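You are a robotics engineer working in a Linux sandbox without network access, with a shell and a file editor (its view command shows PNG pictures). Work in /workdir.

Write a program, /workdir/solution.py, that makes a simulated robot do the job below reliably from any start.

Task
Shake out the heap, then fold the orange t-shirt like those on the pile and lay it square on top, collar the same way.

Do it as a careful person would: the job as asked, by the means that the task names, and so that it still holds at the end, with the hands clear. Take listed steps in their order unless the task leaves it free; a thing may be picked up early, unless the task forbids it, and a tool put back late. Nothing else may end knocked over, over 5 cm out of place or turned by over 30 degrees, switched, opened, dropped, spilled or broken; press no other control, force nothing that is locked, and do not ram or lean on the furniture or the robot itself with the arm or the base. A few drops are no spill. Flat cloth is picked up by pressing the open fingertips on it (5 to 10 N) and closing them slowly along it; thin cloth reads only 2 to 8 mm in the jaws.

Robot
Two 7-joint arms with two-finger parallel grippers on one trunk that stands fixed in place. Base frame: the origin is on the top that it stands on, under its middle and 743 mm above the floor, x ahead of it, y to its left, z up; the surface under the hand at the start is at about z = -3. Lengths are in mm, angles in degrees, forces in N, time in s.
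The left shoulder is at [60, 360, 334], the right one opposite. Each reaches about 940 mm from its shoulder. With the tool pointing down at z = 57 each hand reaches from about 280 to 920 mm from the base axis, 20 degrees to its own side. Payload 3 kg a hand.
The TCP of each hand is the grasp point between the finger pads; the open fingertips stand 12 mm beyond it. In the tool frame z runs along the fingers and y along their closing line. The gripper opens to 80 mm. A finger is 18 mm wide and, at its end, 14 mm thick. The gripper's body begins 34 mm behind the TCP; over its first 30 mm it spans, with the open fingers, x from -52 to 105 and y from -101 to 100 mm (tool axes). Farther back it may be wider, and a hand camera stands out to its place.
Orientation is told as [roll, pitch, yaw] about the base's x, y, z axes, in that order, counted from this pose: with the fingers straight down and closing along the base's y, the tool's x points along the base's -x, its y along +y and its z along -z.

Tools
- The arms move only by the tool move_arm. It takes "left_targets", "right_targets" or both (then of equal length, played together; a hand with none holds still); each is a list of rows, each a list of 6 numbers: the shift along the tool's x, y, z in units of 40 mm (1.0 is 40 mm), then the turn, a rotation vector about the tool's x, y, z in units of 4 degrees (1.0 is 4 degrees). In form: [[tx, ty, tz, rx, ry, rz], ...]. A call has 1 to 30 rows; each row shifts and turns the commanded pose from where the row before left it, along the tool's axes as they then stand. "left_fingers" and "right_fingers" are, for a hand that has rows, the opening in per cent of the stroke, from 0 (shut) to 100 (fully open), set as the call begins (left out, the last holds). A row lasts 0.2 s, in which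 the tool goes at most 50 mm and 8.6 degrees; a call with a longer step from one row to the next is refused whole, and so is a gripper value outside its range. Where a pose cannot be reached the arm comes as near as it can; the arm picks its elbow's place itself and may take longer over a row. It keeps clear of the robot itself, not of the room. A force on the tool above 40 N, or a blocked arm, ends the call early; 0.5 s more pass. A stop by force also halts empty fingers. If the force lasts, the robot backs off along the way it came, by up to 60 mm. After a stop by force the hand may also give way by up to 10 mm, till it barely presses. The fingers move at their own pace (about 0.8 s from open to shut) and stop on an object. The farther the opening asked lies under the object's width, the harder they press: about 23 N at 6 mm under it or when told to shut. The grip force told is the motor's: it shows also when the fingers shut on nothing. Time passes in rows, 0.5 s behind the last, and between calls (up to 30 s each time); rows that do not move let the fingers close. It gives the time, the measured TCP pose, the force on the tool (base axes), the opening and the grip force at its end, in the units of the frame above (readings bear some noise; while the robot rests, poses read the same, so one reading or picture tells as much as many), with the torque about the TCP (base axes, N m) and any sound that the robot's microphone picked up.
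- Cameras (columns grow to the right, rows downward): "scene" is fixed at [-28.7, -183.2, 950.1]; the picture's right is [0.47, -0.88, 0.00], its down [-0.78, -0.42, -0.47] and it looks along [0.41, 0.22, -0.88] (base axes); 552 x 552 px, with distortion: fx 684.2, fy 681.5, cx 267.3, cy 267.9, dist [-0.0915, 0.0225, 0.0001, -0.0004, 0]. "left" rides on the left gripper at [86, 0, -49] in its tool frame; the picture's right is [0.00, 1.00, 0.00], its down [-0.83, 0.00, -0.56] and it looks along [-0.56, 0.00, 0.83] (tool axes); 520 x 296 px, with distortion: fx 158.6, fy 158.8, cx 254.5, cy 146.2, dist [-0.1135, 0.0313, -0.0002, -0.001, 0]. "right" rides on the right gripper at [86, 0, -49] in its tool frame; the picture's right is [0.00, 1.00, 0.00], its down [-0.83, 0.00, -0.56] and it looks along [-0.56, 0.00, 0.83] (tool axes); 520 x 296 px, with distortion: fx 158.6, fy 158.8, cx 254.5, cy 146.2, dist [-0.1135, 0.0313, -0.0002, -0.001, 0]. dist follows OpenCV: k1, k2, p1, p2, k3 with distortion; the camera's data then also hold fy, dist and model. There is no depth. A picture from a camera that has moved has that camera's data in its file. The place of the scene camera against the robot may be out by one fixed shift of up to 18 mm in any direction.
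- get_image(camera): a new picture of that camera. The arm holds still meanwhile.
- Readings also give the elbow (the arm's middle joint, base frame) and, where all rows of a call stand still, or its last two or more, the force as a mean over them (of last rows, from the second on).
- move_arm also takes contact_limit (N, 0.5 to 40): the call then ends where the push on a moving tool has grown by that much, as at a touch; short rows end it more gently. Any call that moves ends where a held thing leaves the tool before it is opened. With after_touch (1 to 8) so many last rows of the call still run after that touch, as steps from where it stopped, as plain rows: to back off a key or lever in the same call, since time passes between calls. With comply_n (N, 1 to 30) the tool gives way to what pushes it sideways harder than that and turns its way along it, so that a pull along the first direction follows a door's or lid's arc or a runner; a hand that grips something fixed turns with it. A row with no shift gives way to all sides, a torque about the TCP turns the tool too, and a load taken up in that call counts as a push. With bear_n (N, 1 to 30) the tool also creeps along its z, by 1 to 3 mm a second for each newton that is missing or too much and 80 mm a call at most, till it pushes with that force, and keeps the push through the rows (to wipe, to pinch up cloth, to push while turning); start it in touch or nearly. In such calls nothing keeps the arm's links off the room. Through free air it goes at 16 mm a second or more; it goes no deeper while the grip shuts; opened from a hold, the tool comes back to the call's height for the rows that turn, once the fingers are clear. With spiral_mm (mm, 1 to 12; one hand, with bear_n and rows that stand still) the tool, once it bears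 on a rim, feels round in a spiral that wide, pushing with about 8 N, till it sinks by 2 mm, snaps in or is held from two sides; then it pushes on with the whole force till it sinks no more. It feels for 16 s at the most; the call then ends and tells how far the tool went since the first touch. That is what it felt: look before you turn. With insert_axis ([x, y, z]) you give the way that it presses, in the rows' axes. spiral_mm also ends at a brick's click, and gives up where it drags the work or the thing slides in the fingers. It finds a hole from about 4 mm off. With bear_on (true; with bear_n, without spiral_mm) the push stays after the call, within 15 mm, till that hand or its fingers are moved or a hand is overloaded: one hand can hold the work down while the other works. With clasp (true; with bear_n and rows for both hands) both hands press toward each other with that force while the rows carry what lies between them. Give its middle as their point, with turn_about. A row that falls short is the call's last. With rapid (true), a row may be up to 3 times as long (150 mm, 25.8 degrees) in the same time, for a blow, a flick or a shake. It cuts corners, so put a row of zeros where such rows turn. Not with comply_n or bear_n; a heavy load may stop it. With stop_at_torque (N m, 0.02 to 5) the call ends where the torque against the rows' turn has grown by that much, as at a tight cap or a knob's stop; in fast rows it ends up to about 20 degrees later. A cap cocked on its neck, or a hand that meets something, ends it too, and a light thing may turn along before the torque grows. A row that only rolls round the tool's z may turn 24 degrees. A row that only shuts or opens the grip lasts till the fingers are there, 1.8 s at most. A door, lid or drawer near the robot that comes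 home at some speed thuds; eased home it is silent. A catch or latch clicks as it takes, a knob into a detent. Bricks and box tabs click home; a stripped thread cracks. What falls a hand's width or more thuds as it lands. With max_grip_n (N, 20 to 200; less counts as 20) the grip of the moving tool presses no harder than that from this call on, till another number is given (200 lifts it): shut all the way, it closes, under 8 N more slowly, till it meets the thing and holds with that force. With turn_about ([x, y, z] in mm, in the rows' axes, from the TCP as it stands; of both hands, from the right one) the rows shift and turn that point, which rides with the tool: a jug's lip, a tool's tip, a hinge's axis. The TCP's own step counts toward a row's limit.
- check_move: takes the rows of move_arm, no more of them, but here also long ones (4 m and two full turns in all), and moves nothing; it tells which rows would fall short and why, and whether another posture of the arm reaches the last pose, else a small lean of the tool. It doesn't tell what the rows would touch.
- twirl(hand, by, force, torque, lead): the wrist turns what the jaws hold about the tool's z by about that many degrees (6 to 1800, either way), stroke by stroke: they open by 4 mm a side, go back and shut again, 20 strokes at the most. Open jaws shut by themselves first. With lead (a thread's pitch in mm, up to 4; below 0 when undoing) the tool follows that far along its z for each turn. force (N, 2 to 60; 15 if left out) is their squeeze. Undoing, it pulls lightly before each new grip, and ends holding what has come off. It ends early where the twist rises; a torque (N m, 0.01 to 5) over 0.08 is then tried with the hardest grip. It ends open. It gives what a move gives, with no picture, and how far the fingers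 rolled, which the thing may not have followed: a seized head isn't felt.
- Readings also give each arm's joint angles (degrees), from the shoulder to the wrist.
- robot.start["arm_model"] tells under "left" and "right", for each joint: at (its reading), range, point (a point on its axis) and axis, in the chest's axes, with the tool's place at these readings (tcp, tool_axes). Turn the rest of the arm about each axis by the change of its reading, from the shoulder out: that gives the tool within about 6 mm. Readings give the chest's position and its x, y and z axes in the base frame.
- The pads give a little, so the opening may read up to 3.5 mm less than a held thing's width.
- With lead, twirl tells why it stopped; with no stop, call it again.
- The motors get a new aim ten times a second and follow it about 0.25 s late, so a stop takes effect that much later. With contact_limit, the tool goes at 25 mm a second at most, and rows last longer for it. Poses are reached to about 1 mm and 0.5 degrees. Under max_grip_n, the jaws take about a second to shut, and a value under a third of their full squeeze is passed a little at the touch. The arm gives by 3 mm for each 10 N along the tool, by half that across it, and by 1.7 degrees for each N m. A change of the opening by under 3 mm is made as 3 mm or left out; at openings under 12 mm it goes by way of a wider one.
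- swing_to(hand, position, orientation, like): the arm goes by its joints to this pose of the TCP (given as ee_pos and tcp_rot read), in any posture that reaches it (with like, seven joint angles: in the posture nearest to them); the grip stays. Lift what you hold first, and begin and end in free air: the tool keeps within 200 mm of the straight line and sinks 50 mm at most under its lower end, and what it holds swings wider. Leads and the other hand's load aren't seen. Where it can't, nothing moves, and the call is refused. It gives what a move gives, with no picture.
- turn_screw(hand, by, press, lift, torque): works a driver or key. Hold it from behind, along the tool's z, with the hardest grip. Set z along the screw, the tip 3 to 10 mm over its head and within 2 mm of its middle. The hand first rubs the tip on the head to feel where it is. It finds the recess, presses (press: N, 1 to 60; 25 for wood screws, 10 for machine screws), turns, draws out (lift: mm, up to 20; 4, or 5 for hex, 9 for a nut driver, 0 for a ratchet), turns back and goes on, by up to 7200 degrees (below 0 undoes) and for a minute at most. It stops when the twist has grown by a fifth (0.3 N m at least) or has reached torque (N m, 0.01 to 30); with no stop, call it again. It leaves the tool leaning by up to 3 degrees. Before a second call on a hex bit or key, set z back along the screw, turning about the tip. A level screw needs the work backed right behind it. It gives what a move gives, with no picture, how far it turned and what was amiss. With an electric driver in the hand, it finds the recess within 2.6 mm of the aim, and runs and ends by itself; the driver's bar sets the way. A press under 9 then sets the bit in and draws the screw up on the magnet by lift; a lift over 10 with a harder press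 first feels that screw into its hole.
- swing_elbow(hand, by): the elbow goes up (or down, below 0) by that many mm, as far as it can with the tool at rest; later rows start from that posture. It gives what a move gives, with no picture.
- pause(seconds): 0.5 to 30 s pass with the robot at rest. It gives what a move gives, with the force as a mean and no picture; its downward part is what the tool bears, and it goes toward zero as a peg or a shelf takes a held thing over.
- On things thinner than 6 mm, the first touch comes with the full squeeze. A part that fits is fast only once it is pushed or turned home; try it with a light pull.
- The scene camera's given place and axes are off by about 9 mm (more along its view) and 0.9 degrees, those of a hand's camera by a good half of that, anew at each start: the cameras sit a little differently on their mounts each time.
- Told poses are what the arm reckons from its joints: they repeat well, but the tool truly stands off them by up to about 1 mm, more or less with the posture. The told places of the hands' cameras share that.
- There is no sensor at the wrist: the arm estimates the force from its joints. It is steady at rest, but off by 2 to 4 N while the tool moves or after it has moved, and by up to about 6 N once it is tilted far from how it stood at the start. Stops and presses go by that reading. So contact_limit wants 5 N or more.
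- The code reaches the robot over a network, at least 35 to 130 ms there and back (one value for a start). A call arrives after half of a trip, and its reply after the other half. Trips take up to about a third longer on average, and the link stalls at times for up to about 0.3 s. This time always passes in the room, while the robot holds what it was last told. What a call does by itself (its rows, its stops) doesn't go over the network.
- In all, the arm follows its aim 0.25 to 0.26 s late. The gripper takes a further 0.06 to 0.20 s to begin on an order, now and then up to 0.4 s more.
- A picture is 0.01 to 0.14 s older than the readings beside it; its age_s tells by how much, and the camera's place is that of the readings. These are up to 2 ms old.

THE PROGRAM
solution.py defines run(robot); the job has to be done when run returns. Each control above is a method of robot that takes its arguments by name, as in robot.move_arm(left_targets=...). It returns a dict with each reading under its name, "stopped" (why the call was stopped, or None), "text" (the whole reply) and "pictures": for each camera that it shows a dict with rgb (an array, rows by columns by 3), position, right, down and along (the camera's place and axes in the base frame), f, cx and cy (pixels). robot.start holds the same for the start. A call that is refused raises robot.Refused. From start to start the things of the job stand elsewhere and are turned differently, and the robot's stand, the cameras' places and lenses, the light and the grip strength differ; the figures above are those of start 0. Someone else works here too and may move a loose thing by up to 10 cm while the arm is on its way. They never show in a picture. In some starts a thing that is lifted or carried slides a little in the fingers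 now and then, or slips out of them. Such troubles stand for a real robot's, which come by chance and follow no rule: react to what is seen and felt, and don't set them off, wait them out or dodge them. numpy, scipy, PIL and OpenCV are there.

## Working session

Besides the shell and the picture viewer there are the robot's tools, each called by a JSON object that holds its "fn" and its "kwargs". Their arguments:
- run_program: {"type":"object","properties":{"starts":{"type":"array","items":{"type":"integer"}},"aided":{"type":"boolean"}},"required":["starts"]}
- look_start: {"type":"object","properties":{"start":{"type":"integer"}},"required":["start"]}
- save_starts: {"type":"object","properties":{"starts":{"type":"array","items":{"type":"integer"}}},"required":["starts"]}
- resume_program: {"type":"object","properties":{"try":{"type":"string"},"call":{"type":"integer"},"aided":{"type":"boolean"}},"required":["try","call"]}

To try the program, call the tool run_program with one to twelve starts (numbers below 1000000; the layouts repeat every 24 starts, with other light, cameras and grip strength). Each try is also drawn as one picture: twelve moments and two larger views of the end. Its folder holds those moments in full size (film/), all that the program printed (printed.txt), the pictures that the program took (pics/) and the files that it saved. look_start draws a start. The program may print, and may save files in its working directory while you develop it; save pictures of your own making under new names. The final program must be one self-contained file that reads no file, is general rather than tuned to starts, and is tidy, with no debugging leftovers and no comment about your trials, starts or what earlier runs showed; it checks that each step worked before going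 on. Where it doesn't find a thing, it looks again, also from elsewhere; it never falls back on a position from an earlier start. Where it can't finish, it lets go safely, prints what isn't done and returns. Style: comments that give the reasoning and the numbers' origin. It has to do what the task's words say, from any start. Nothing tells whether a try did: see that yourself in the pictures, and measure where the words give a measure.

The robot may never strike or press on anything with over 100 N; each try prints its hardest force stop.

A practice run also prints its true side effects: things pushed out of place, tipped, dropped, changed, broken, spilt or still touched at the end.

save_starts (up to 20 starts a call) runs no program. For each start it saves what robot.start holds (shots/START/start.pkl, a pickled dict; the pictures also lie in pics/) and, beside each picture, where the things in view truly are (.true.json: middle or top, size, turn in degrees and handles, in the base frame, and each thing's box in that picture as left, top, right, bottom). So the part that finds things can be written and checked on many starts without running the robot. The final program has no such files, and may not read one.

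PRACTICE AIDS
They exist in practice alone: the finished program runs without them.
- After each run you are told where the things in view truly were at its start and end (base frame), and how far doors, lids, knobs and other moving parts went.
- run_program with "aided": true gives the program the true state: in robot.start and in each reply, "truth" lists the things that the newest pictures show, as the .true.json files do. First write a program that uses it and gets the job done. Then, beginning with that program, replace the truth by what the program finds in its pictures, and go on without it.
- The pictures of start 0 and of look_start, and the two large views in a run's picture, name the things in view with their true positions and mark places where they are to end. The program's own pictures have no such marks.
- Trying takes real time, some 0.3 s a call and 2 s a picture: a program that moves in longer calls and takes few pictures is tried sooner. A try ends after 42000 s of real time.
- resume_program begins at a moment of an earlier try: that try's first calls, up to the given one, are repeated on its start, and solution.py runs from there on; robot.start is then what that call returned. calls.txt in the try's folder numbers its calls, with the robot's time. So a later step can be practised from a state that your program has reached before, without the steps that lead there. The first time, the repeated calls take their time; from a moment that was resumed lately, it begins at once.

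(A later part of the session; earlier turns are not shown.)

```bash
cd /workdir && cat src/30_vision.py src/35_shirt.py; cat dev/lg.sh dev/lays.py dev/show.py dev/ed.py
```

```text
# ---------------------------------------------------------------- pictures

# For one material, red - green rises and falls again as the light grows, because the cameras
# compress highlights. This is that curve for wood, over the green value. Measured against it,
# a material reads about the same in light and shadow, and the cloth 1.8 times the table.
WOOD_CURVE = ((15, 30, 60, 90, 120, 150, 180, 210, 235, 255), (10, 18, 26, 34, 38, 35, 30, 25, 17, 10))
CLOTH_OVER_TABLE = 1.8

# Where a true-mounted hand camera sees the open fingertips (column of the inner edge, row of
# the top edge; the mean over many mountings), and how far they are along its view.
FINGERTIP_PIXELS = np.array([[193.9, 197.05], [315.1, 197.05]])
FINGERTIP_DEPTH = 97.0


def smoothed(picture):
    return cv2.GaussianBlur(np.float32(picture["rgb"]), (0, 0), 0.7)


def undistort(picture, pixels):
    matrix = np.array([[picture["f"], 0, picture["cx"]], [0, picture["fy"], picture["cy"]], [0, 0, 1]])
    return cv2.undistortPoints(np.float64(pixels)[:, None], matrix, np.float64(picture["dist"]))[:, 0]


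class HandCamera:
    """A hand camera's mounting error, blind pixels and table colour, from its own pictures."""

    def __init__(self, pictures):
        # The hand is grey in every picture; all else is wood-coloured in at least one.
        colour = np.max([rgb[..., 0] - rgb[..., 2] for rgb in map(smoothed, pictures)], axis=0)
        tips = np.array([self._fingertip(colour, *tip) for tip in FINGERTIP_PIXELS])
        if np.abs(tips - FINGERTIP_PIXELS).max() > 24 or abs(tips[0, 1] - tips[1, 1]) > 6:
            tips = FINGERTIP_PIXELS
        # The fingertips are so near that they show the camera's shift, hardly its tilt.
        due, seen = (undistort(pictures[0], t) for t in (FINGERTIP_PIXELS, tips))
        depth = FINGERTIP_DEPTH * np.ptp(due[:, 0]) / np.ptp(seen[:, 0])
        self.shift = FINGERTIP_DEPTH * np.append(due.mean(0), 1) - depth * np.append(seen.mean(0), 1)

        blind = np.zeros(colour.shape, np.uint8)
        finger = np.array([[7, -7], [-32, -7], [-130, 95], [-25, 95], [7, 40]])
        for tip, mirror in zip(tips, (1, -1)):
            cv2.fillPoly(blind, [np.int32(tip + finger * [mirror, 1])], 1)
        body = np.flatnonzero(np.median(colour[225:, 215:295], axis=1)
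                              < 0.65 * np.median(colour[180:220, 215:295]))
        blind[225 + (body[0] if len(body) else 70) - 12:] = 1
        self.blind = blind > 0

        # The robot stands on the table, so there is table between and before its arms' feet.
        ahead = Grid((250, 0), 220, 10).xy
        self.table_colour = 1
        self.table_colour = np.nanmedian([View(p, self).on_plane("redness", ahead, 0) for p in pictures])

    @staticmethod
    def _fingertip(colour, column, row, zoom=4):
        inward = 1 if column < colour.shape[1] / 2 else -1
        left, top = int(column - 15 * inward - 40), int(row - 26)
        window = cv2.resize(colour[top:top + 70, left:left + 80], None, fx=zoom, fy=zoom)
        grey = window < np.percentile(window, [6, 60]).mean()
        rows, columns = np.nonzero(largest_part(opened(grey, 4 * zoom + 1)))
        if not len(rows):
            return np.zeros(2)
        edge = columns.max() if inward > 0 else columns.min()
        return np.array([left, top]) + (np.array([edge, rows.min()]) + 0.5) / zoom - 0.5


class View:
    """One picture of a hand camera, to be read at places in the base frame."""

    def __init__(self, picture, camera):
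        self.picture, self.camera = picture, camera
        self.axes = np.array([picture[k] for k in ("right", "down", "along")], float)
        self.position = picture["position"] + camera.shift @ self.axes
        rgb = smoothed(picture)
        rgb[camera.blind] = np.nan
        red, green, blue = np.moveaxis(rgb, -1, 0)
        redness = (red - green) / np.interp(green, *WOOD_CURVE)
        # Hue tells cloth from wood less clearly than redness does, but sheen doesn't change it.
        hue = (red - green) / np.maximum(red - blue + 12, 25) + 0.0012 * np.maximum(green, 90)
        self.layers = {
            "green": green, "redness": redness, "hue": hue,
            # 1 on cloth, 0 on the table, about -0.5 on the floor, -1.3 on grey, less on blue
            "orange": (redness / camera.table_colour - 1) / (CLOTH_OVER_TABLE - 1),
            "trust": np.interp(red, (246, 253), (1, 0.1)),      # colour is lost where red clips
        }

    def learn_wood(self, xy, z, bare):
        """Measure colours against this picture's own bare table, at each brightness."""
        bare = bare & (self.on_plane("orange", xy, z) > -0.6)
        levels = np.int32(self.on_plane("green", xy, z)[bare] / 8)
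        known = np.flatnonzero(np.bincount(levels) > 30)
        if len(known):
            wood = {name: np.interp(self.layers["green"], 8 * known + 4,
                                    ndimage.median(self.on_plane(name, xy, z)[bare], levels, known))
                    for name in ("redness", "hue")}
            # Flat cloth is 0.55 redder than wood, and 0.11 farther in hue.
            self.layers["orange"] = ((self.layers["redness"] / wood["redness"] - 1) / 0.55
                                     + np.maximum(self.layers["hue"] - wood["hue"], -0.11) / 0.11) / 2

    def on_plane(self, layer, xy, z):
        """A layer's values at these places on a level plane; NaN where they aren't seen."""
        picture = self.picture
        ray = (xy - self.position[:2]) @ self.axes[:, :2].T + (z - self.position[2]) * self.axes[:, 2]
        depth = np.maximum(ray[..., 2], 1)
        x, y = ray[..., 0] / depth, ray[..., 1] / depth
        k1, k2, p1, p2, k3 = picture["dist"]
        r2 = x * x + y * y
        bulge = 1 + r2 * (k1 + r2 * (k2 + r2 * k3))
        column = (x * bulge + 2 * p1 * x * y + p2 * (r2 + 2 * x * x)) * picture["f"] + picture["cx"]
        row = (y * bulge + p1 * (r2 + 2 * y * y) + 2 * p2 * x * y) * picture["fy"] + picture["cy"]
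        column, row = (np.float32(np.clip(v, -9, 9999)) for v in (column, row))
        return cv2.remap(np.float32(self.layers[layer]), column, row, cv2.INTER_LINEAR,
                         borderMode=cv2.BORDER_CONSTANT, borderValue=np.nan)


def fused(views, xy, z):
    """How orange these places are by all views together; NaN where none shows them."""
    orange, trust = (np.array([view.on_plane(layer, xy, z) for view in views]) for layer in ("orange", "trust"))
    weight = np.nansum(trust * np.isfinite(orange), 0)
    return np.nansum(trust * np.clip(orange, -1, 0.8), 0) / np.where(weight > 0, weight, np.nan)


def mean_seen(maps, unseen=0.0):
    """The mean of several maps over those that show each place."""
    count = np.isfinite(maps).sum(0)
    return np.where(count, np.nansum(maps, 0) / np.maximum(count, 1), unseen)


def best_match(grid, values, pattern, reach, angles):
    """The frame in which pattern(local places) agrees best with a map, and how well."""
    patch = Grid((0, 0), grid.cell * round(reach / grid.cell), grid.cell)
    found = []
    for angle in angles:
        kernel = np.float32(pattern(Frame((0, 0), angle).to_local(patch.xy)))
        score = cv2.filter2D(np.float32(values), -1, kernel, borderType=cv2.BORDER_CONSTANT)
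        best = np.unravel_index(score.argmax(), score.shape)
        found.append((Frame(grid.xy[best], angle), score[best]))
    return max(found, key=lambda match: match[1])


def depth_in_box(local, size):
    return (np.asarray(size) / 2 - np.abs(local)).min(-1)


# ---------------------------------------------------------------- table and pile

TABLE_SIZE = (1200, 800)          # measured in top-down maps


def find_table(views):
    """The table top: wood just inside its edges and something else just outside."""
    grid = Grid((250, 0), 1100, 10)
    maps = np.array([view.on_plane("orange", grid.xy, 0) for view in views])
    maps[maps < -0.95] = np.nan       # the grey robot hides what is behind it
    wood = mean_seen(np.clip(maps + 0.3, -0.25, 0.25))

    def edges(local):
        depth = depth_in_box(local, TABLE_SIZE)
        return np.clip(depth / 10, -1, 1) * (np.abs(depth) < 50) + 0.15 * (depth > 0)

    rough, _ = best_match(grid, wood, edges, 800, range(0, 180, 4))
    return best_match(grid, wood, edges, 800, rough.angle + np.arange(-3, 3.1, 0.75))[0]


# The folded shirts on the pile, in the frame of the top one (x toward the collar).
PILE_SIZE = (244, 215)
PILE_OUTLINE = box(-122, 134, -116, 116)      # with the shirt below, which lies a little askew
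PILE_HEIGHT = 42
DISC, DISC_RADIUS = np.array([-22, 6]), 23.5  # the print: a white disc over three blue bars
BARS = ((-40, 53), (-57, 37), (-73, 21))      # each bar's x from the disc, and its half length
PRINT_MIDDLE, PRINT_REACH = DISC - (26, 0), 66


def ink(local):
    x, y = np.moveaxis(local - DISC, -1, 0)
    return np.any([np.hypot(x, y) < DISC_RADIUS] + [(abs(x - at) < 4.5) & (abs(y) < half) for at, half in BARS], 0)


def print_pattern(local):
    """Weights that set the print against the cloth about it."""
    inked = ink(local)
    plain = (abs(local - PRINT_MIDDLE).max(-1) < PRINT_REACH) & ~inked
    return plain / plain.sum() - inked / inked.sum()


def find_print(views, z, guess, reach):
    """The frame of a folded shirt within reach of a guess, by its print; None if that isn't seen."""
    def orange(xy):
        return mean_seen(np.clip([view.on_plane("orange", xy, z) for view in views], -1.3, 0.6), 0.6)

    grid = Grid(guess.origin, reach + 110, 4)
    rough, _ = best_match(grid, orange(grid.xy) - 0.6, print_pattern, 132, guess.angle + np.arange(-42, 43, 6))
    local = Grid(PRINT_MIDDLE, PRINT_REACH, 2).xy

    def unlike(place, blur):
        maps = (ndimage.gaussian_filter(np.float32(m), blur).ravel() for m in (ink(local), orange(Frame.at(place).to_base(local))))
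        return np.dot(*(unit(m - m.mean()) for m in maps))

    place = rough.place
    for blur in (4, 1.5):
        fit = optimize.minimize(unlike, place, blur, "Nelder-Mead",
                                options={"initial_simplex": place + 5 * np.eye(4, 3), "xatol": 0.1})
        place = fit.x
    return Frame.at(place) if fit.fun < -0.65 else None


def find_pile(views, table, table_z):
    """The top shirt of the pile, roughly: a cloth rectangle that bears the print."""
    grid = Grid(table.origin, 760, 6)
    allowed = depth_in_box(table.to_local(grid.xy), TABLE_SIZE) > -20
    maps = np.array([view.on_plane("orange", grid.xy, table_z + PILE_HEIGHT) for view in views])
    for layer in maps:
        cloth = ndimage.binary_fill_holes(ndimage.binary_closing(layer > 0.45, iterations=2))
        layer[(layer < -0.6) & ~cloth] = np.nan       # grey that is not the print: the robot
    orange = np.where(allowed, mean_seen(np.clip(maps, -1, 1)), 0)

    def pile(local):
        depth = depth_in_box(local, PILE_SIZE) - 8
        inside, outside = (depth > 0) & (depth < 35), (depth < 0) & (depth > -35)
        return inside / inside.sum() - 0.5 * outside / outside.sum() + 0.6 * print_pattern(local)

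    return best_match(grid, orange, pile, 210, range(0, 360, 10))[0]


# ---------------------------------------------------------------- the shirt's outline

class Shape:
    """An outline that the shirt should have at some stage, in its own frame."""

    def __init__(self, outline):
        self.outline, self.edge = outline, outline_points(outline, 12)
        self.middle, self.area = self.edge.mean(0), cv2.contourArea(np.float32(outline))
        self.grid = Grid(self.middle, 400, 2)
        self.depth_map = self.grid.depth_in(self.grid.fill(outline))

    def depth(self, local):
        return self.grid.sample(self.depth_map, local)

    def fit(self, cloth, guess):
        return Frame.at(optimize.least_squares(lambda place: self.depth(Frame.at(place).to_local(cloth.edge)),
                                               guess.place, loss="cauchy", f_scale=8).x)

    def flaw(self, cloth, frame):
        """How far the cloth sticks out of this outline or falls short of it; sleeves may."""
        body = self.edge[abs(self.edge[:, 1]) <= HEM[1]]
        return -min(self.depth(frame.to_local(cloth.edge)).min(),
                    cloth.grid.sample(cloth.depth, frame.to_base(body)).min())


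# The flat shirt, measured in top-down maps; x runs from the hem to the collar.
HEM, ARMPIT, CUFF_LOW, CUFF, SHOULDER_SEAM, NECK = HALF_SHIRT = np.array(
    [[0, 177], [277, 177], [275, 222], [355, 265], [430, 160], [468, 55]], float)
PRINT = np.array([300.0, 0])
MIRROR = np.array([1, -1])
CREASE = PILE_SIZE[1] / 2         # the side folds lie so far from the middle
FLAT = Shape(np.vstack([HALF_SHIRT, [[456, 0]], HALF_SHIRT[::-1] * MIRROR]))
ONE_SIDE_IN = {side: Shape(np.minimum(FLAT.outline, (np.inf, CREASE)) * (1, side)) for side in (1, -1)}
STRIP = Shape(np.clip(FLAT.outline, -CREASE, (np.inf, CREASE)))
PACKET = Shape(box(-0.5, 0.5, -0.5, 0.5) * PILE_SIZE)
PACKET_THICKNESS = 16


class Cloth:
    """The shirt as seen from above: its mask in a map and its outline."""

    def __init__(self, grid, mask, orange):
        self.grid, self.mask, self.orange = grid, mask, orange
        self.depth = grid.depth_in(mask)
        self.edge = outline_points(ndimage.gaussian_filter1d(grid.outline(mask), 1.5, axis=0, mode="wrap"), 6)
        self.middle = grid.xy[mask].mean(0)
        self.area = mask.sum() * grid.cell ** 2

    def inside(self, point, depth):
        """The place nearest to a point that lies so deep in the cloth."""
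        places = self.grid.xy[self.depth >= min(depth, self.depth.max())]
        return places[norm(places - point).argmin()]

    def corner(self, near, outward):
        """The point of the outline that juts out most in a direction, near a given one."""
        apart = self.edge - near
        return self.edge[np.argmax(apart @ outward - norm(apart) ** 2 / 90)]

    def edge_from(self, frame, start, toward):
        """Where a ray from inside leaves the cloth, all in a frame's own axes."""
        ray = start + np.arange(400)[:, None] * np.asarray(toward)
        return ray[np.argmax(self.grid.sample(self.depth, frame.to_base(ray)) < 0)]

    def cut_off(self):
        """The points of the outline at which the pictures end."""
        return self.edge[self.grid.sample(self.grid.depth_in(np.isnan(self.orange)), self.edge) > -6]

    def ends(self):
        """The two points of the outline that are farthest apart."""
        apart = norm(self.edge[:, None] - self.edge)
        return self.edge[list(np.unravel_index(apart.argmax(), apart.shape))]

    def tips(self):
        """Lobes and corners, the one with the narrowest neck first: it is likely a sleeve."""
        hull = self.grid.fill(cv2.convexHull(np.float32(self.edge))[:, 0])
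        notch = self.grid.sample(self.grid.depth_in(hull), self.edge)
        lobes = []
        for steps in range(8, 20):
            before, after = np.roll(self.edge, steps, 0), np.roll(self.edge, -steps, 0)
            in_cloth = self.grid.sample(self.depth, (before + after) / 2) > 0
            set_off = 40 + np.minimum(np.roll(notch, steps), np.roll(notch, -steps)) - notch
            lobes.append(in_cloth * set_off * steps / (norm(after - before) + 20))
        lobes = ndimage.gaussian_filter1d(np.max(lobes, axis=0), 1, mode="wrap")
        peaks = np.flatnonzero(lobes == ndimage.maximum_filter1d(lobes, 17, mode="wrap"))
        return self.edge[peaks[np.argsort(-lobes[peaks])]]

    def shows_print(self):
        return ((self.depth > 10) & (self.orange < -0.2)).sum() * self.grid.cell ** 2 > 400


class Lie:
    """The shirt lying flat but for one straight fold, which may also miss it altogether."""

    def __init__(self, numbers):
        x, y, angle, fold_angle, self.fold_offset = self.numbers = numbers
        self.frame = Frame(np.array([x, y]) - FLAT.middle[0] * heading(angle), angle)
        self.fold_normal = heading(fold_angle)

    def past_fold(self, local):
        return (local - FLAT.middle) @ self.fold_normal - self.fold_offset

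    def place(self, local):
        """Where these points of the flat shirt lie."""
        over = np.maximum(self.past_fold(local), 0)[..., None]
        return self.frame.to_base(local - 2 * over * self.fold_normal)

    def overlap(self, local):
        """How deep these points lie over or under the part on the fold's other side."""
        mirrored = local - 2 * self.past_fold(local)[..., None] * self.fold_normal
        return FLAT.depth(mirrored)

    def misses(self, cloth):
        """How far the seen outline is from this one, and this one outside the seen."""
        local = self.frame.to_local(cloth.edge[::2])
        depth = np.minimum(np.maximum(FLAT.depth(local), self.overlap(local)), -self.past_fold(local))
        return np.concatenate([depth, np.minimum(cloth.grid.sample(cloth.depth, self.place(FLAT.edge)), 0)])

    def misfit(self, cloth):
        return np.sqrt((self.misses(cloth) ** 2).sum() / len(cloth.edge[::2]))


def radii(points, centre):
    """How far a shape reaches from a centre, in 72 directions."""
    reach = np.zeros(72)
    np.maximum.at(reach, np.int32(np.round(angle_of(points - centre) / 5)) % 72, norm(points - centre))
    return reach


@functools.lru_cache
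def folded_shapes():
    """Fold, middle and radii of the shirt for folds all over it."""
    points = FLAT.grid.xy[::4, ::4][FLAT.depth_map[::4, ::4] > 0]
    shapes = []
    for fold in itertools.product(range(0, 360, 10), range(0, 241, 20)):
        lying = Lie((0, 0, 0, *fold)).place(points)
        cells = np.unique(np.round(lying / 12) @ [1, 1j]).mean() * 12
        middle = np.array([cells.real, cells.imag])
        shapes.append((fold, middle, radii(lying, middle)))
    return [np.array(column) for column in zip(*shapes)]


def fit_lie(cloth):
    """The once-folded shirt whose outline is most like the one seen."""
    folds, middles, reaches = folded_shapes()
    seen = radii(cloth.grid.xy[cloth.mask], cloth.middle)
    unlike = np.array([np.abs(reaches - np.roll(seen, -turn)).mean(1) for turn in range(72)])
    lies = []
    for turn in np.argsort(unlike.min(1))[:14]:
        shape = unlike[turn].argmin()
        guess = [*Frame(cloth.middle, 5 * turn).to_base(-middles[shape]), 5 * turn, *folds[shape]]
        lies.append(Lie(optimize.least_squares(lambda numbers: Lie(numbers).misses(cloth), guess,
                                               loss="soft_l1", f_scale=10, max_nfev=25).x))
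    return min(lies, key=lambda lie: lie.misfit(cloth))


def find_cloth(views, table, table_z, pile):
    """The largest patch of cloth on the table besides the pile; None if there is none."""
    grid = Grid(table.origin, 760, 3)
    on_table = depth_in_box(table.to_local(grid.xy), TABLE_SIZE)
    corners = pile.to_base(PILE_OUTLINE)
    hidden = np.zeros(grid.shape, bool)
    for view in views:
        eye = view.position
        beyond = eye[:2] + (corners - eye[:2]) / (1 - PILE_HEIGHT / (eye[2] - table_z))
        hidden |= grid.fill(cv2.convexHull(np.float32(np.vstack([corners, beyond])))[:, 0])

    def patch(orange, level):
        mask = largest_part(opened((orange > level) & (on_table > -50) & ~hidden, 3))
        return ndimage.binary_fill_holes(~opened(~mask, 3))

    rough = patch(fused(views, grid.xy, table_z + 4), 0.45)
    for view in views:
        view.learn_wood(grid.xy, table_z, (on_table > 20) & (grid.depth_in(rough | hidden) < -15))
    orange = fused(views, grid.xy, table_z + 4)
    mask = patch(orange, 0.45)
    return Cloth(grid, mask, orange) if mask.sum() * grid.cell ** 2 > 100 * 100 else None


#!/bin/bash
# compact log filter
sed -E 's/^\[[0-9]*s\] //; s/(LOOK [0-9]*).*/\1/; s/ J\[[^]]*\]//g; s/(\.[0-9])[0-9]+/\1/g; s/array//g; s/, /,/g; s/  */ /g; s/\{.(max_grip_n|contact_limit).: [0-9]*\}//; s/stopped in row ([0-9]*) \((.)[a-z]* hand\): (.{25}).*( [lr]:\[.* r:\[)/STOP\1\2 \3\4/' | grep -v "^swing\|^eased\|^elbow\|^ELBOW\|^pile\|view>stay"
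# lays.py dirs: for each lay: kind, nearest true corner of each grip, jaw, span, result
import sys,re,numpy as np
for d in sys.argv[1:]:
    out=[]; P=re.split(r'LOOK \d+ ',open(d+'/log.txt').read())[1:]
    for a,b in zip(P,P[1:]+['None\n']):
        if 'PLANS' not in a: continue
        t,u=eval(a.split('\n')[0]),eval(b.split('\n')[0]); k={'60':'T','50':'E','40':'G'}[re.findall(r'PLANS (\d+)',a)[-1]]
        g=lambda pat:[(np.array(eval(p)),float(w)) for p,w in re.findall(r'[lr]:(\[.*?\]) F\[.*?\] w([\d.]+)',([l for l in a.split('\n') if re.search(pat,l)] or [''])[-1])]
        pin,be=g('shake_and_lay>pinch'),g('(shake_and_lay|stretch)>bear'); s=k+(re.findall(r'READY (\S+)',a) or ['?'])[-1]+'('
        for (p,w),(q,w2) in zip(pin,be or pin):
            dd=np.linalg.norm(np.array(t[0])[:,:2]-p[:2],axis=1) if t else np.zeros(4); s+='%s%d/%.1f '%('hhcc'[dd.argmin()],dd.min(),w2)
        if len(be)==2: s+='%d'%np.linalg.norm(be[0][0][:2]-be[1][0][:2])
        out.append(s.strip()+')'+('!' if 'FAIL' in a else '')+'%d'%(100*u[2] if u else -1))
    print(d.split('start')[-1],' '.join(out))
# show.py out cols size dir[:looks]... : top-down maps of saved looks with mask, fit and truth
import sys,pickle,glob,os; sys.path.insert(0,'/workdir/dev')
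from sol import *
from tile import tile
def loadlook(f):
    d=pickle.load(open(f,'rb')); V=[]
    for p,c in d['views']:
        cam=HandCamera.__new__(HandCamera); cam.__dict__.update(c); V.append(View(p,cam))
    d['V']=V; d['table']=Frame(*d['table']); d['pile']=Frame(*d['pile']); return d
def rgbmap(v,xy,z):
    o=[]
    for k in range(3):
        l=np.float32(v.picture['rgb'][...,k]); l[v.camera.blind]=np.nan; v.layers['t']=l; o.append(v.on_plane('t',xy,z))
    return np.stack(o,-1)
def topdown(d,g,z=None):
    V=sorted(d['V'],key=lambda v:norm(v.position[:2]-g.xy.mean((0,1))))
    im=None
    for v in V:
        m=rgbmap(v,g.xy,d['z']+4 if z is None else z); im=m if im is None else np.where(np.isnan(im),m,im)
    return np.ascontiguousarray(np.nan_to_num(im).astype(np.uint8)[...,::-1])
def draw(f,size=300,fit=True,reach=400):
    d=loadlook(f); c=find_cloth(d['V'],d['table'],d['z'],d['pile'])
    g=Grid(c.middle if c else (400,0),reach,2*reach/size); im=topdown(d,g); txt=''
    def pl(p,col): cv2.polylines(im,[np.int32(g.index(p)[:,::-1]*16)],True,col,1,cv2.LINE_AA,4)
    if c and fit:
        for p in c.edge[::2]: cv2.circle(im,tuple(np.int32(g.index(p)[::-1].round()).tolist()),0,(0,0,0),-1)
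        if c.area>80000:
            lie=fit_lie(c); pl(lie.place(FLAT.edge),(255,255,0)); txt=' m%.0f'%lie.misfit(c)
        txt+=' a%.0f p%d'%(c.area/1000,c.shows_print())
    t=d['truth'].get('shirt')
    if t:
        for p,col in zip(t['own_corners']+[t['neck']],[(255,0,0),(255,0,0),(0,255,0),(0,255,0),(255,0,255)]): cv2.circle(im,tuple(np.int32(g.index(p[:2])[::-1].round()).tolist()),2,col,-1)
    return im[::-1,::-1],f.split('start')[-1].replace('/look',':')[:-4]+txt
if __name__=='__main__':
    fs=[]
    for a in sys.argv[4:]:
        dd,_,ks=a.partition(':'); al=sorted(glob.glob(dd+'/look*.pkl'))
        fs+=eval('al[%s]'%ks) if ':' in ks else [al[int(k)-(int(k)>0)] for k in ks.split(',')] if ks else al
    r=[draw(f,int(sys.argv[3]),not os.environ.get('NOFIT'),int(os.environ.get('REACH',400))) for f in fs]
    tile([x[0] for x in r],int(sys.argv[2]),sys.argv[1],[x[1] for x in r])
def sub(f,a,b):
    s=open(f).read(); assert a in s,(f,a); open(f,'w').write(s.replace(a,b))
def between(f,a,b,new):
    s=open(f).read(); i=s.index(a); j=s.index(b,i) if b else len(s); open(f,'w').write(s[:i]+new+s[j:])
B,A,V,S,P,J=['/workdir/src/'+n+'.py' for n in ('10_base','20_arms','30_vision','35_shirt','40_plan','50_job')]
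```

```bash
cd /workdir && ls runs | tail -14; python3 dev/lays.py runs/038_* 2>&1 | head -120
```

```text
037_start5
037_start9
038_start24
038_start25
038_start28
038_start31
038_start32
038_start36
038_start38
038_start40
038_start42
038_start43
038_start44
038_start53
24 T38(c21/5.9)32 E27(c22/3.4 h22/4.9 528)65 G18(c26/4.3 h32/3.8 365)79 G-48()!80 T40(c17/4.0)41 E28(h7/7.2 c24/2.9 526)64 G17(c28/2.3 h20/3.1 366)96
25 T31(c19/5.8)39 E-10(c15/3.8 c19/4.1 483)73 G-9(c22/4.9 h23/3.5 350)91 G-7(c133/0.0 c129/2.6)91 G-7(c131/2.9 c119/3.5 250)87
28 T19(c23/5.7)35 E4(h17/4.5 c20/2.9 544)61 G-7(c99/2.8 h118/2.2 274)!77 G-18(h28/4.6 c42/4.1 341)87 G6(h31/2.7 h18/3.9 318)92
31 T5(c22/5.0)35 E18(c33/4.0 h18/3.6 545)70 G14(c105/3.8 h89/2.2 295)82 G15(c41/2.7 c65/3.3 297)77 G-8(h15/3.6 c15/3.4 362)93 G19(c26/3.8 h23/3.1 361)96 G15(c136/3.8 c143/4.0 281)93
32 T36(c21/6.5)32 E13(h13/4.6 c18/4.6 531)65 G9(c201/2.9 c21/3.9 343)86 T33(c9/4.2)37 E13(c11/4.0 c9/3.9 543)75 G9(h24/4.3 h24/3.9 332)92 G22(h26/3.4 c43/4.5 359)95
36 T-29(c16/2.8)40 T30(c39/4.8)34 T35(c24/4.2)32 T35(c16/3.6)37 T20(h15/2.8)38 T36(c109/3.9)40 T35(h8/6.4)35 T6(h31/0.0)-1
38 T36(c13/5.8)36 E8(c18/3.1 c14/4.2 533)76 G21(h19/3.1 c6/4.5 362)97
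40 T37(c17/5.9)30 E26(h18/5.9 c12/4.3 532)61 G21(c70/5.1 c124/3.5 295)73 T38(h23/4.3)33 E31(c74/3.0 h14/4.6 544)56 G28(h34/4.6 c13/3.2 364)89 G16(c155/3.5 c122/3.5 275)87 G35(h49/3.8 h26/3.8 250)-1
42 T38(c10/7.2)37 E36(h23/4.9 c8/4.2 543)60 G23(c24/4.6 h33/0.8)63 G23(c28/4.2 h34/0.8)64 G23(c28/4.6 h33/0.0)65 G23(c29/4.2 h32/1.1)65 G23(c30/4.9 h34/1.1)66 G22(c124/2.7 h80/3.8 280)-1
43 T30(c18/6.1)34 E-19(c8/5.8 c15/3.1 505)67 G10(h19/1.9 h29/3.4 343)90 G9(h21/2.8 h55/4.3 280)82 G7(c18/6.0 c133/2.4 295)86 G11(h17/4.6 c19/5.2 363)94
44 T27(c22/5.3)33 E9()!33 T39(c13/3.7)37 E16(c18/5.5 h16/3.0 544)65 G-4(c125/4.1 h77/3.5 278)84 G11(h27/5.3 c30/4.1 344)93
53 T34(c24/5.8)32 E32(h12/4.7 c21/3.2 544)62 G23(c25/3.6 h12/4.3 362)92 G25(c14/3.9 h19/4.1 358)86 G28(c10/4.0 h20/4.3 367)86 G28(c11/3.9 h19/4.3 361)87 G28(c10/3.8 h21/4.3 364)86 G28(c10/3.8 h17/4.2 362)-1
```

```bash
cd /workdir && python3 dev/show.py /tmp/a.png 6 260 runs/038_start24:3: runs/038_start53:3: 2>&1 | tail -3; grep -v "^\[[0-9]*s\] \(swing\|eased\)" runs/038_start24/log.txt | bash dev/lg.sh | tail -40 | cut -c1-260
```

```text
t=481.7 pinch>press 7 34 r:[409.3,-409.8,18.1,55.4,0.0,5.2] F[0.5,1.2,2.4] w34.4 l:[658.0,-195.0,18.0,-117.6,-17.3,6.6] F[-0.5,1.4,1.6] w34.6
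t=483.7 press>touch 17 None  stopped in row 7 (left hand): the force on the tool changed by as much as was asked; the c r:[409.7,-409.9,9.5,55.4,0.0,4.7] F[1.1,1.7,1.6] w34.4 l:[657.9,-195.7,11.8,-117.6,-17.3,6.4] F[1.1,0.4,3.5] w34.6
t=484.9 press>touch 12 None  stopped in row 3 (right hand): the force on the tool changed by as much as was asked; the r:[410.0,-409.8,8.0,55.4,0.0,4.7] F[0.6,2.3,2.6] w34.4
t=485.8 fold>pinch 2 0  r:[402.1,-405.6,8.6,55.4,0.0,4.7] F[1.7,2.0,2.4] w2.3 l:[651.0,-190.3,11.7,-117.6,-17.3,6.5] F[2.4,-0.8,1.9] w0.0
t=487.0 let_go>stay 1 40.0 l:[651.2,-190.4,12.2,-117.6,-17.3,6.5] F[2.3,-0.8,2.7] w40.0 r:[402.1,-405.6,8.5,55.4,0.0,4.7] F[1.4,2.0,2.2] w40.3
t=488.7 let_go>rise 6 None l:[650.4,-190.5,178.9,-117.6,-17.3,6.5] F[2.4,0.2,0.7] w40.0 r:[402.9,-406.8,180.0,55.4,0.1,4.9] F[0.8,1.8,1.6] w40.3
LOOK 10
SEE (([-0.6,-2.4]),0.2) flaw 22.8
FOLD [ 253.5 -330.6 55.8] 6.4 farl@0=6 jointL@0=6 fingl@0=8
READY 6 ['right','left'] fingl@0=8 farl@0=12 jointL@0=12
t=505.2 pinch>press 7 39 r:[405.9,-406.8,16.6,56.1,0.0,4.8] F[1.3,2.1,2.6] w39.1 l:[653.4,-192.7,17.3,-119.6,-17.7,6.4] F[-1.0,-0.1,2.4] w39.4
t=507.3 press>touch 16 None  stopped in row 8 (left hand): the force on the tool changed by as much as was asked; the c r:[405.8,-406.2,8.7,56.1,-0.1,4.8] F[1.1,1.7,2.3] w39.1 l:[654.8,-192.2,11.8,-119.5,-17.6,6.3] F[-1.7,0.3,3.5] w39.4
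t=508.3 press>touch 11 None  stopped in row 2 (right hand): the force on the tool changed by as much as was asked; the r:[406.0,-406.9,8.4,56.1,-0.1,4.8] F[1.5,1.8,2.6] w39.1
t=509.4 fold>pinch 2 0  r:[397.5,-401.5,8.4,56.1,-0.1,4.8] F[2.0,2.1,2.3] w2.3 l:[646.9,-186.3,11.9,-119.5,-17.7,6.4] F[0.8,-1.7,1.8] w0.0
t=510.5 let_go>stay 1 40.0 l:[647.0,-186.3,12.2,-119.5,-17.7,6.4] F[0.8,-1.9,2.1] w40.0 r:[397.5,-401.6,8.4,55.6,-0.1,4.8] F[2.3,2.3,2.3] w40.3
t=512.3 let_go>rise 6 None l:[646.5,-187.2,179.8,-119.5,-17.6,6.3] F[1.1,-0.4,1.3] w40.0 r:[397.5,-400.9,179.5,55.5,0.1,4.7] F[1.5,0.9,-0.3] w40.3
LOOK 11
SEE (([-0.5, 3.3]),-0.5) flaw 25.5
FOLD [ 250.6 -329.2 55.2] 8.8 farl@0=9 jointL@0=9 fingl@0=12
READY 9 ['right','left'] fingl@0=12 farl@0=13 jointL@0=13
t=528.3 pinch>press 7 44 r:[396.3,-404.3,17.8,55.1,0.2,5.1] F[1.2,1.9,1.1] w43.9 l:[649.9,-192.7,18.8,-121.3,-16.7,6.3] F[-0.5,0.6,0.8] w43.9
t=530.4 press>touch 17 None  stopped in row 8 (left hand): the force on the tool changed by as much as was asked; the c r:[395.7,-403.8,9.1,55.1,0.2,5.1] F[1.0,1.6,1.9] w43.9 l:[649.7,-192.8,12.2,-121.3,-16.7,6.2] F[-1.6,-1.2,4.6] w43.9
t=531.4 press>touch 11 None  stopped in row 2 (right hand): the force on the tool changed by as much as was asked; the r:[395.9,-403.9,8.7,55.1,0.2,5.1] F[0.9,1.7,2.5] w43.9
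t=532.9 fold>pinch 2 0  r:[387.0,-397.9,9.4,55.6,0.2,5.1] F[0.7,1.4,2.6] w2.5 l:[640.9,-186.6,12.2,-121.3,-16.7,6.2] F[-0.1,-0.5,0.9] w0.0
t=534.0 let_go>stay 1 40.0 l:[640.9,-186.6,12.4,-121.3,-16.7,6.2] F[0.2,-0.6,1.3] w40.0 r:[387.0,-397.8,9.0,55.6,0.2,5.1] F[0.8,1.1,1.5] w39.4
t=535.8 let_go>rise 6 None l:[640.5,-186.6,178.9,-121.3,-16.6,6.1] F[1.5,0.6,1.6] w40.0 r:[385.8,-398.1,179.7,55.6,0.4,4.9] F[1.5,1.9,2.1] w39.4
LOOK 12
SEE (([ 0.1,-0.1]),-0.0) flaw 25.8
FOLD [ 250.7 -329.2 55.2] 11.0 farl@0=11 jointL@0=11 fingl@0=14
READY 11 ['right','left'] farl@0=13 jointL@0=13 fingl@0=14
t=551.7 pinch>press 7 49 r:[396.4,-404.4,17.0,55.5,0.0,5.0] F[0.0,0.9,2.8] w49.5 l:[648.7,-192.1,18.3,-123.4,-14.2,6.5] F[0.3,0.7,1.9] w49.0
t=553.7 press>touch 17 None  stopped in row 7 (left hand): the force on the tool changed by as much as was asked; the c r:[396.5,-403.9,8.8,55.5,0.0,5.0] F[0.5,0.2,2.9] w49.5 l:[648.8,-191.9,12.1,-123.3,-14.2,6.3] F[-1.1,0.7,1.5] w49.0
t=554.9 press>touch 11 None  stopped in row 3 (right hand): the force on the tool changed by as much as was asked; the r:[396.8,-403.9,8.7,55.1,-0.1,4.8] F[0.2,0.9,3.0] w49.5
t=556.0 fold>pinch 3 0  r:[386.5,-397.2,9.6,55.2,0.0,5.1] F[1.6,1.4,2.6] w2.5 l:[638.6,-184.6,12.8,-123.3,-14.2,6.3] F[0.8,0.1,1.2] w0.0
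t=557.2 let_go>stay 1 40.0 l:[638.7,-184.6,13.0,-123.3,-14.2,6.3] F[0.9,-0.2,1.4] w40.0 r:[386.5,-397.2,9.6,55.2,0.0,5.1] F[1.4,1.5,2.2] w39.6
t=558.9 let_go>rise 6 None l:[638.5,-183.8,179.0,-123.3,-14.2,6.2] F[0.9,0.3,-0.2] w40.0 r:[385.6,-396.9,179.8,55.1,0.1,5.0] F[0.7,1.0,1.2] w39.6
t=559.7 let_go>stay 1 40.0 l:[638.5,-184.2,179.1,-123.3,-14.2,6.3] F[0.8,0.7,0.1] w40.0 r:[385.9,-397.0,179.4,55.1,0.1,5.1] F[0.9,0.8,1.3] w39.6
t=560.4 let_go>rise 1 None l:[639.4,-184.9,180.0,-123.3,-14.2,6.3] F[0.3,0.4,0.4] w40.0 r:[386.1,-396.9,179.4,55.1,0.1,5.1] F[0.7,0.9,1.1] w39.6
t=561.2 let_go>stay 1 40.0 l:[639.4,-184.9,179.9,-123.3,-14.2,6.3] F[0.2,0.5,0.4] w40.0 r:[386.0,-396.9,179.4,55.1,0.1,5.1] F[0.8,0.8,1.1] w39.6
t=561.9 let_go>rise 1 None l:[639.4,-184.9,180.0,-123.3,-14.2,6.3] F[0.3,0.6,0.6] w40.0 r:[386.0,-396.9,180.6,55.1,0.1,5.0] F[0.5,1.1,1.4] w39.6
```

View /tmp/a.png

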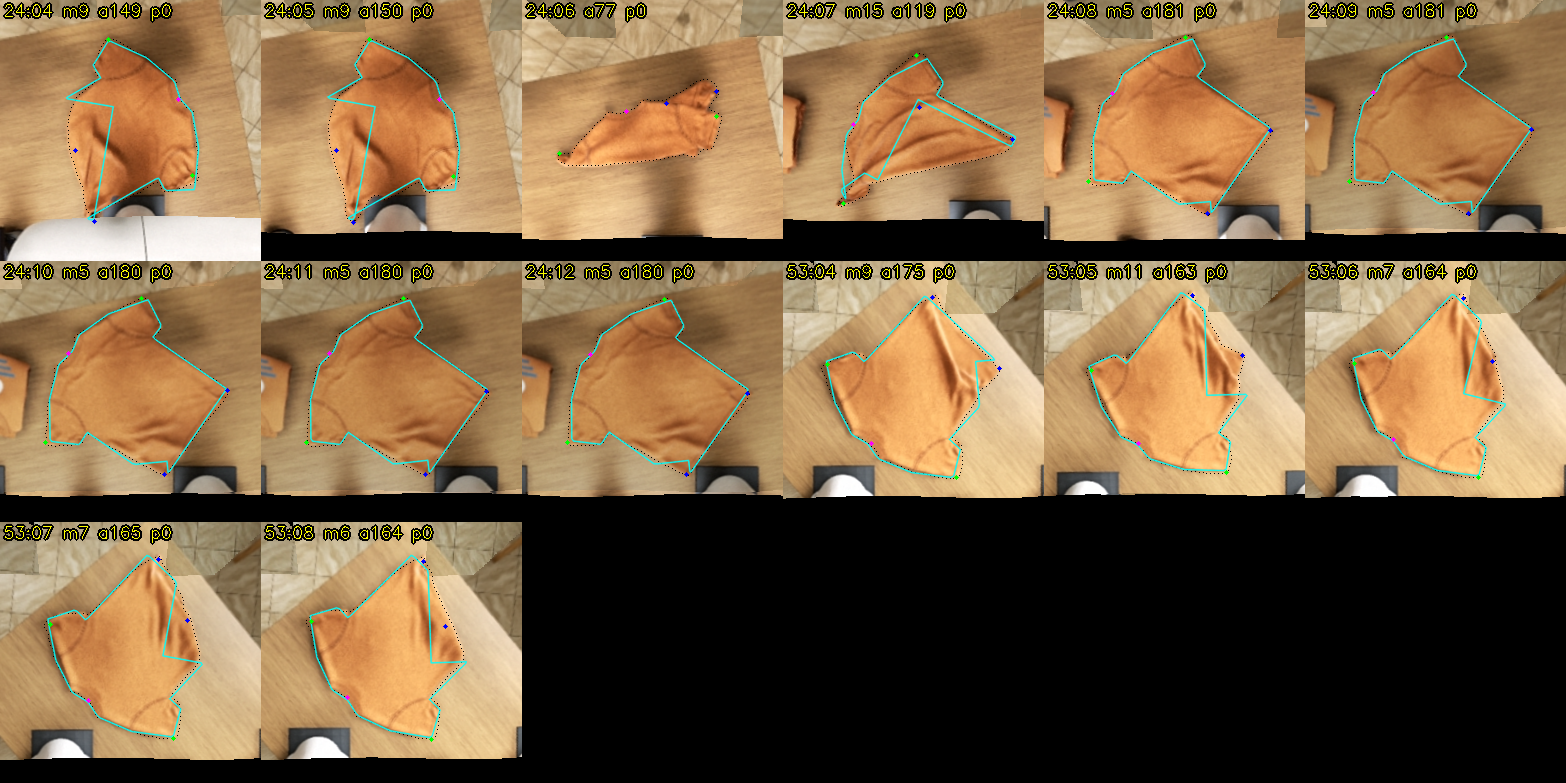

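```bash
cd /workdir && REACH=350 NOFIT=1 python3 dev/show.py /tmp/a.png 6 260 runs/038_start25:4 runs/038_start28:5,6 runs/038_start31:6,7,8 runs/038_start32:7,8 runs/038_start38:4 runs/038_start40:7,8 runs/038_start43:4,5,6,7 runs/038_start44:6,7 runs/038_start25:6 2>&1 | tail -3
```

```text
(no output)
```

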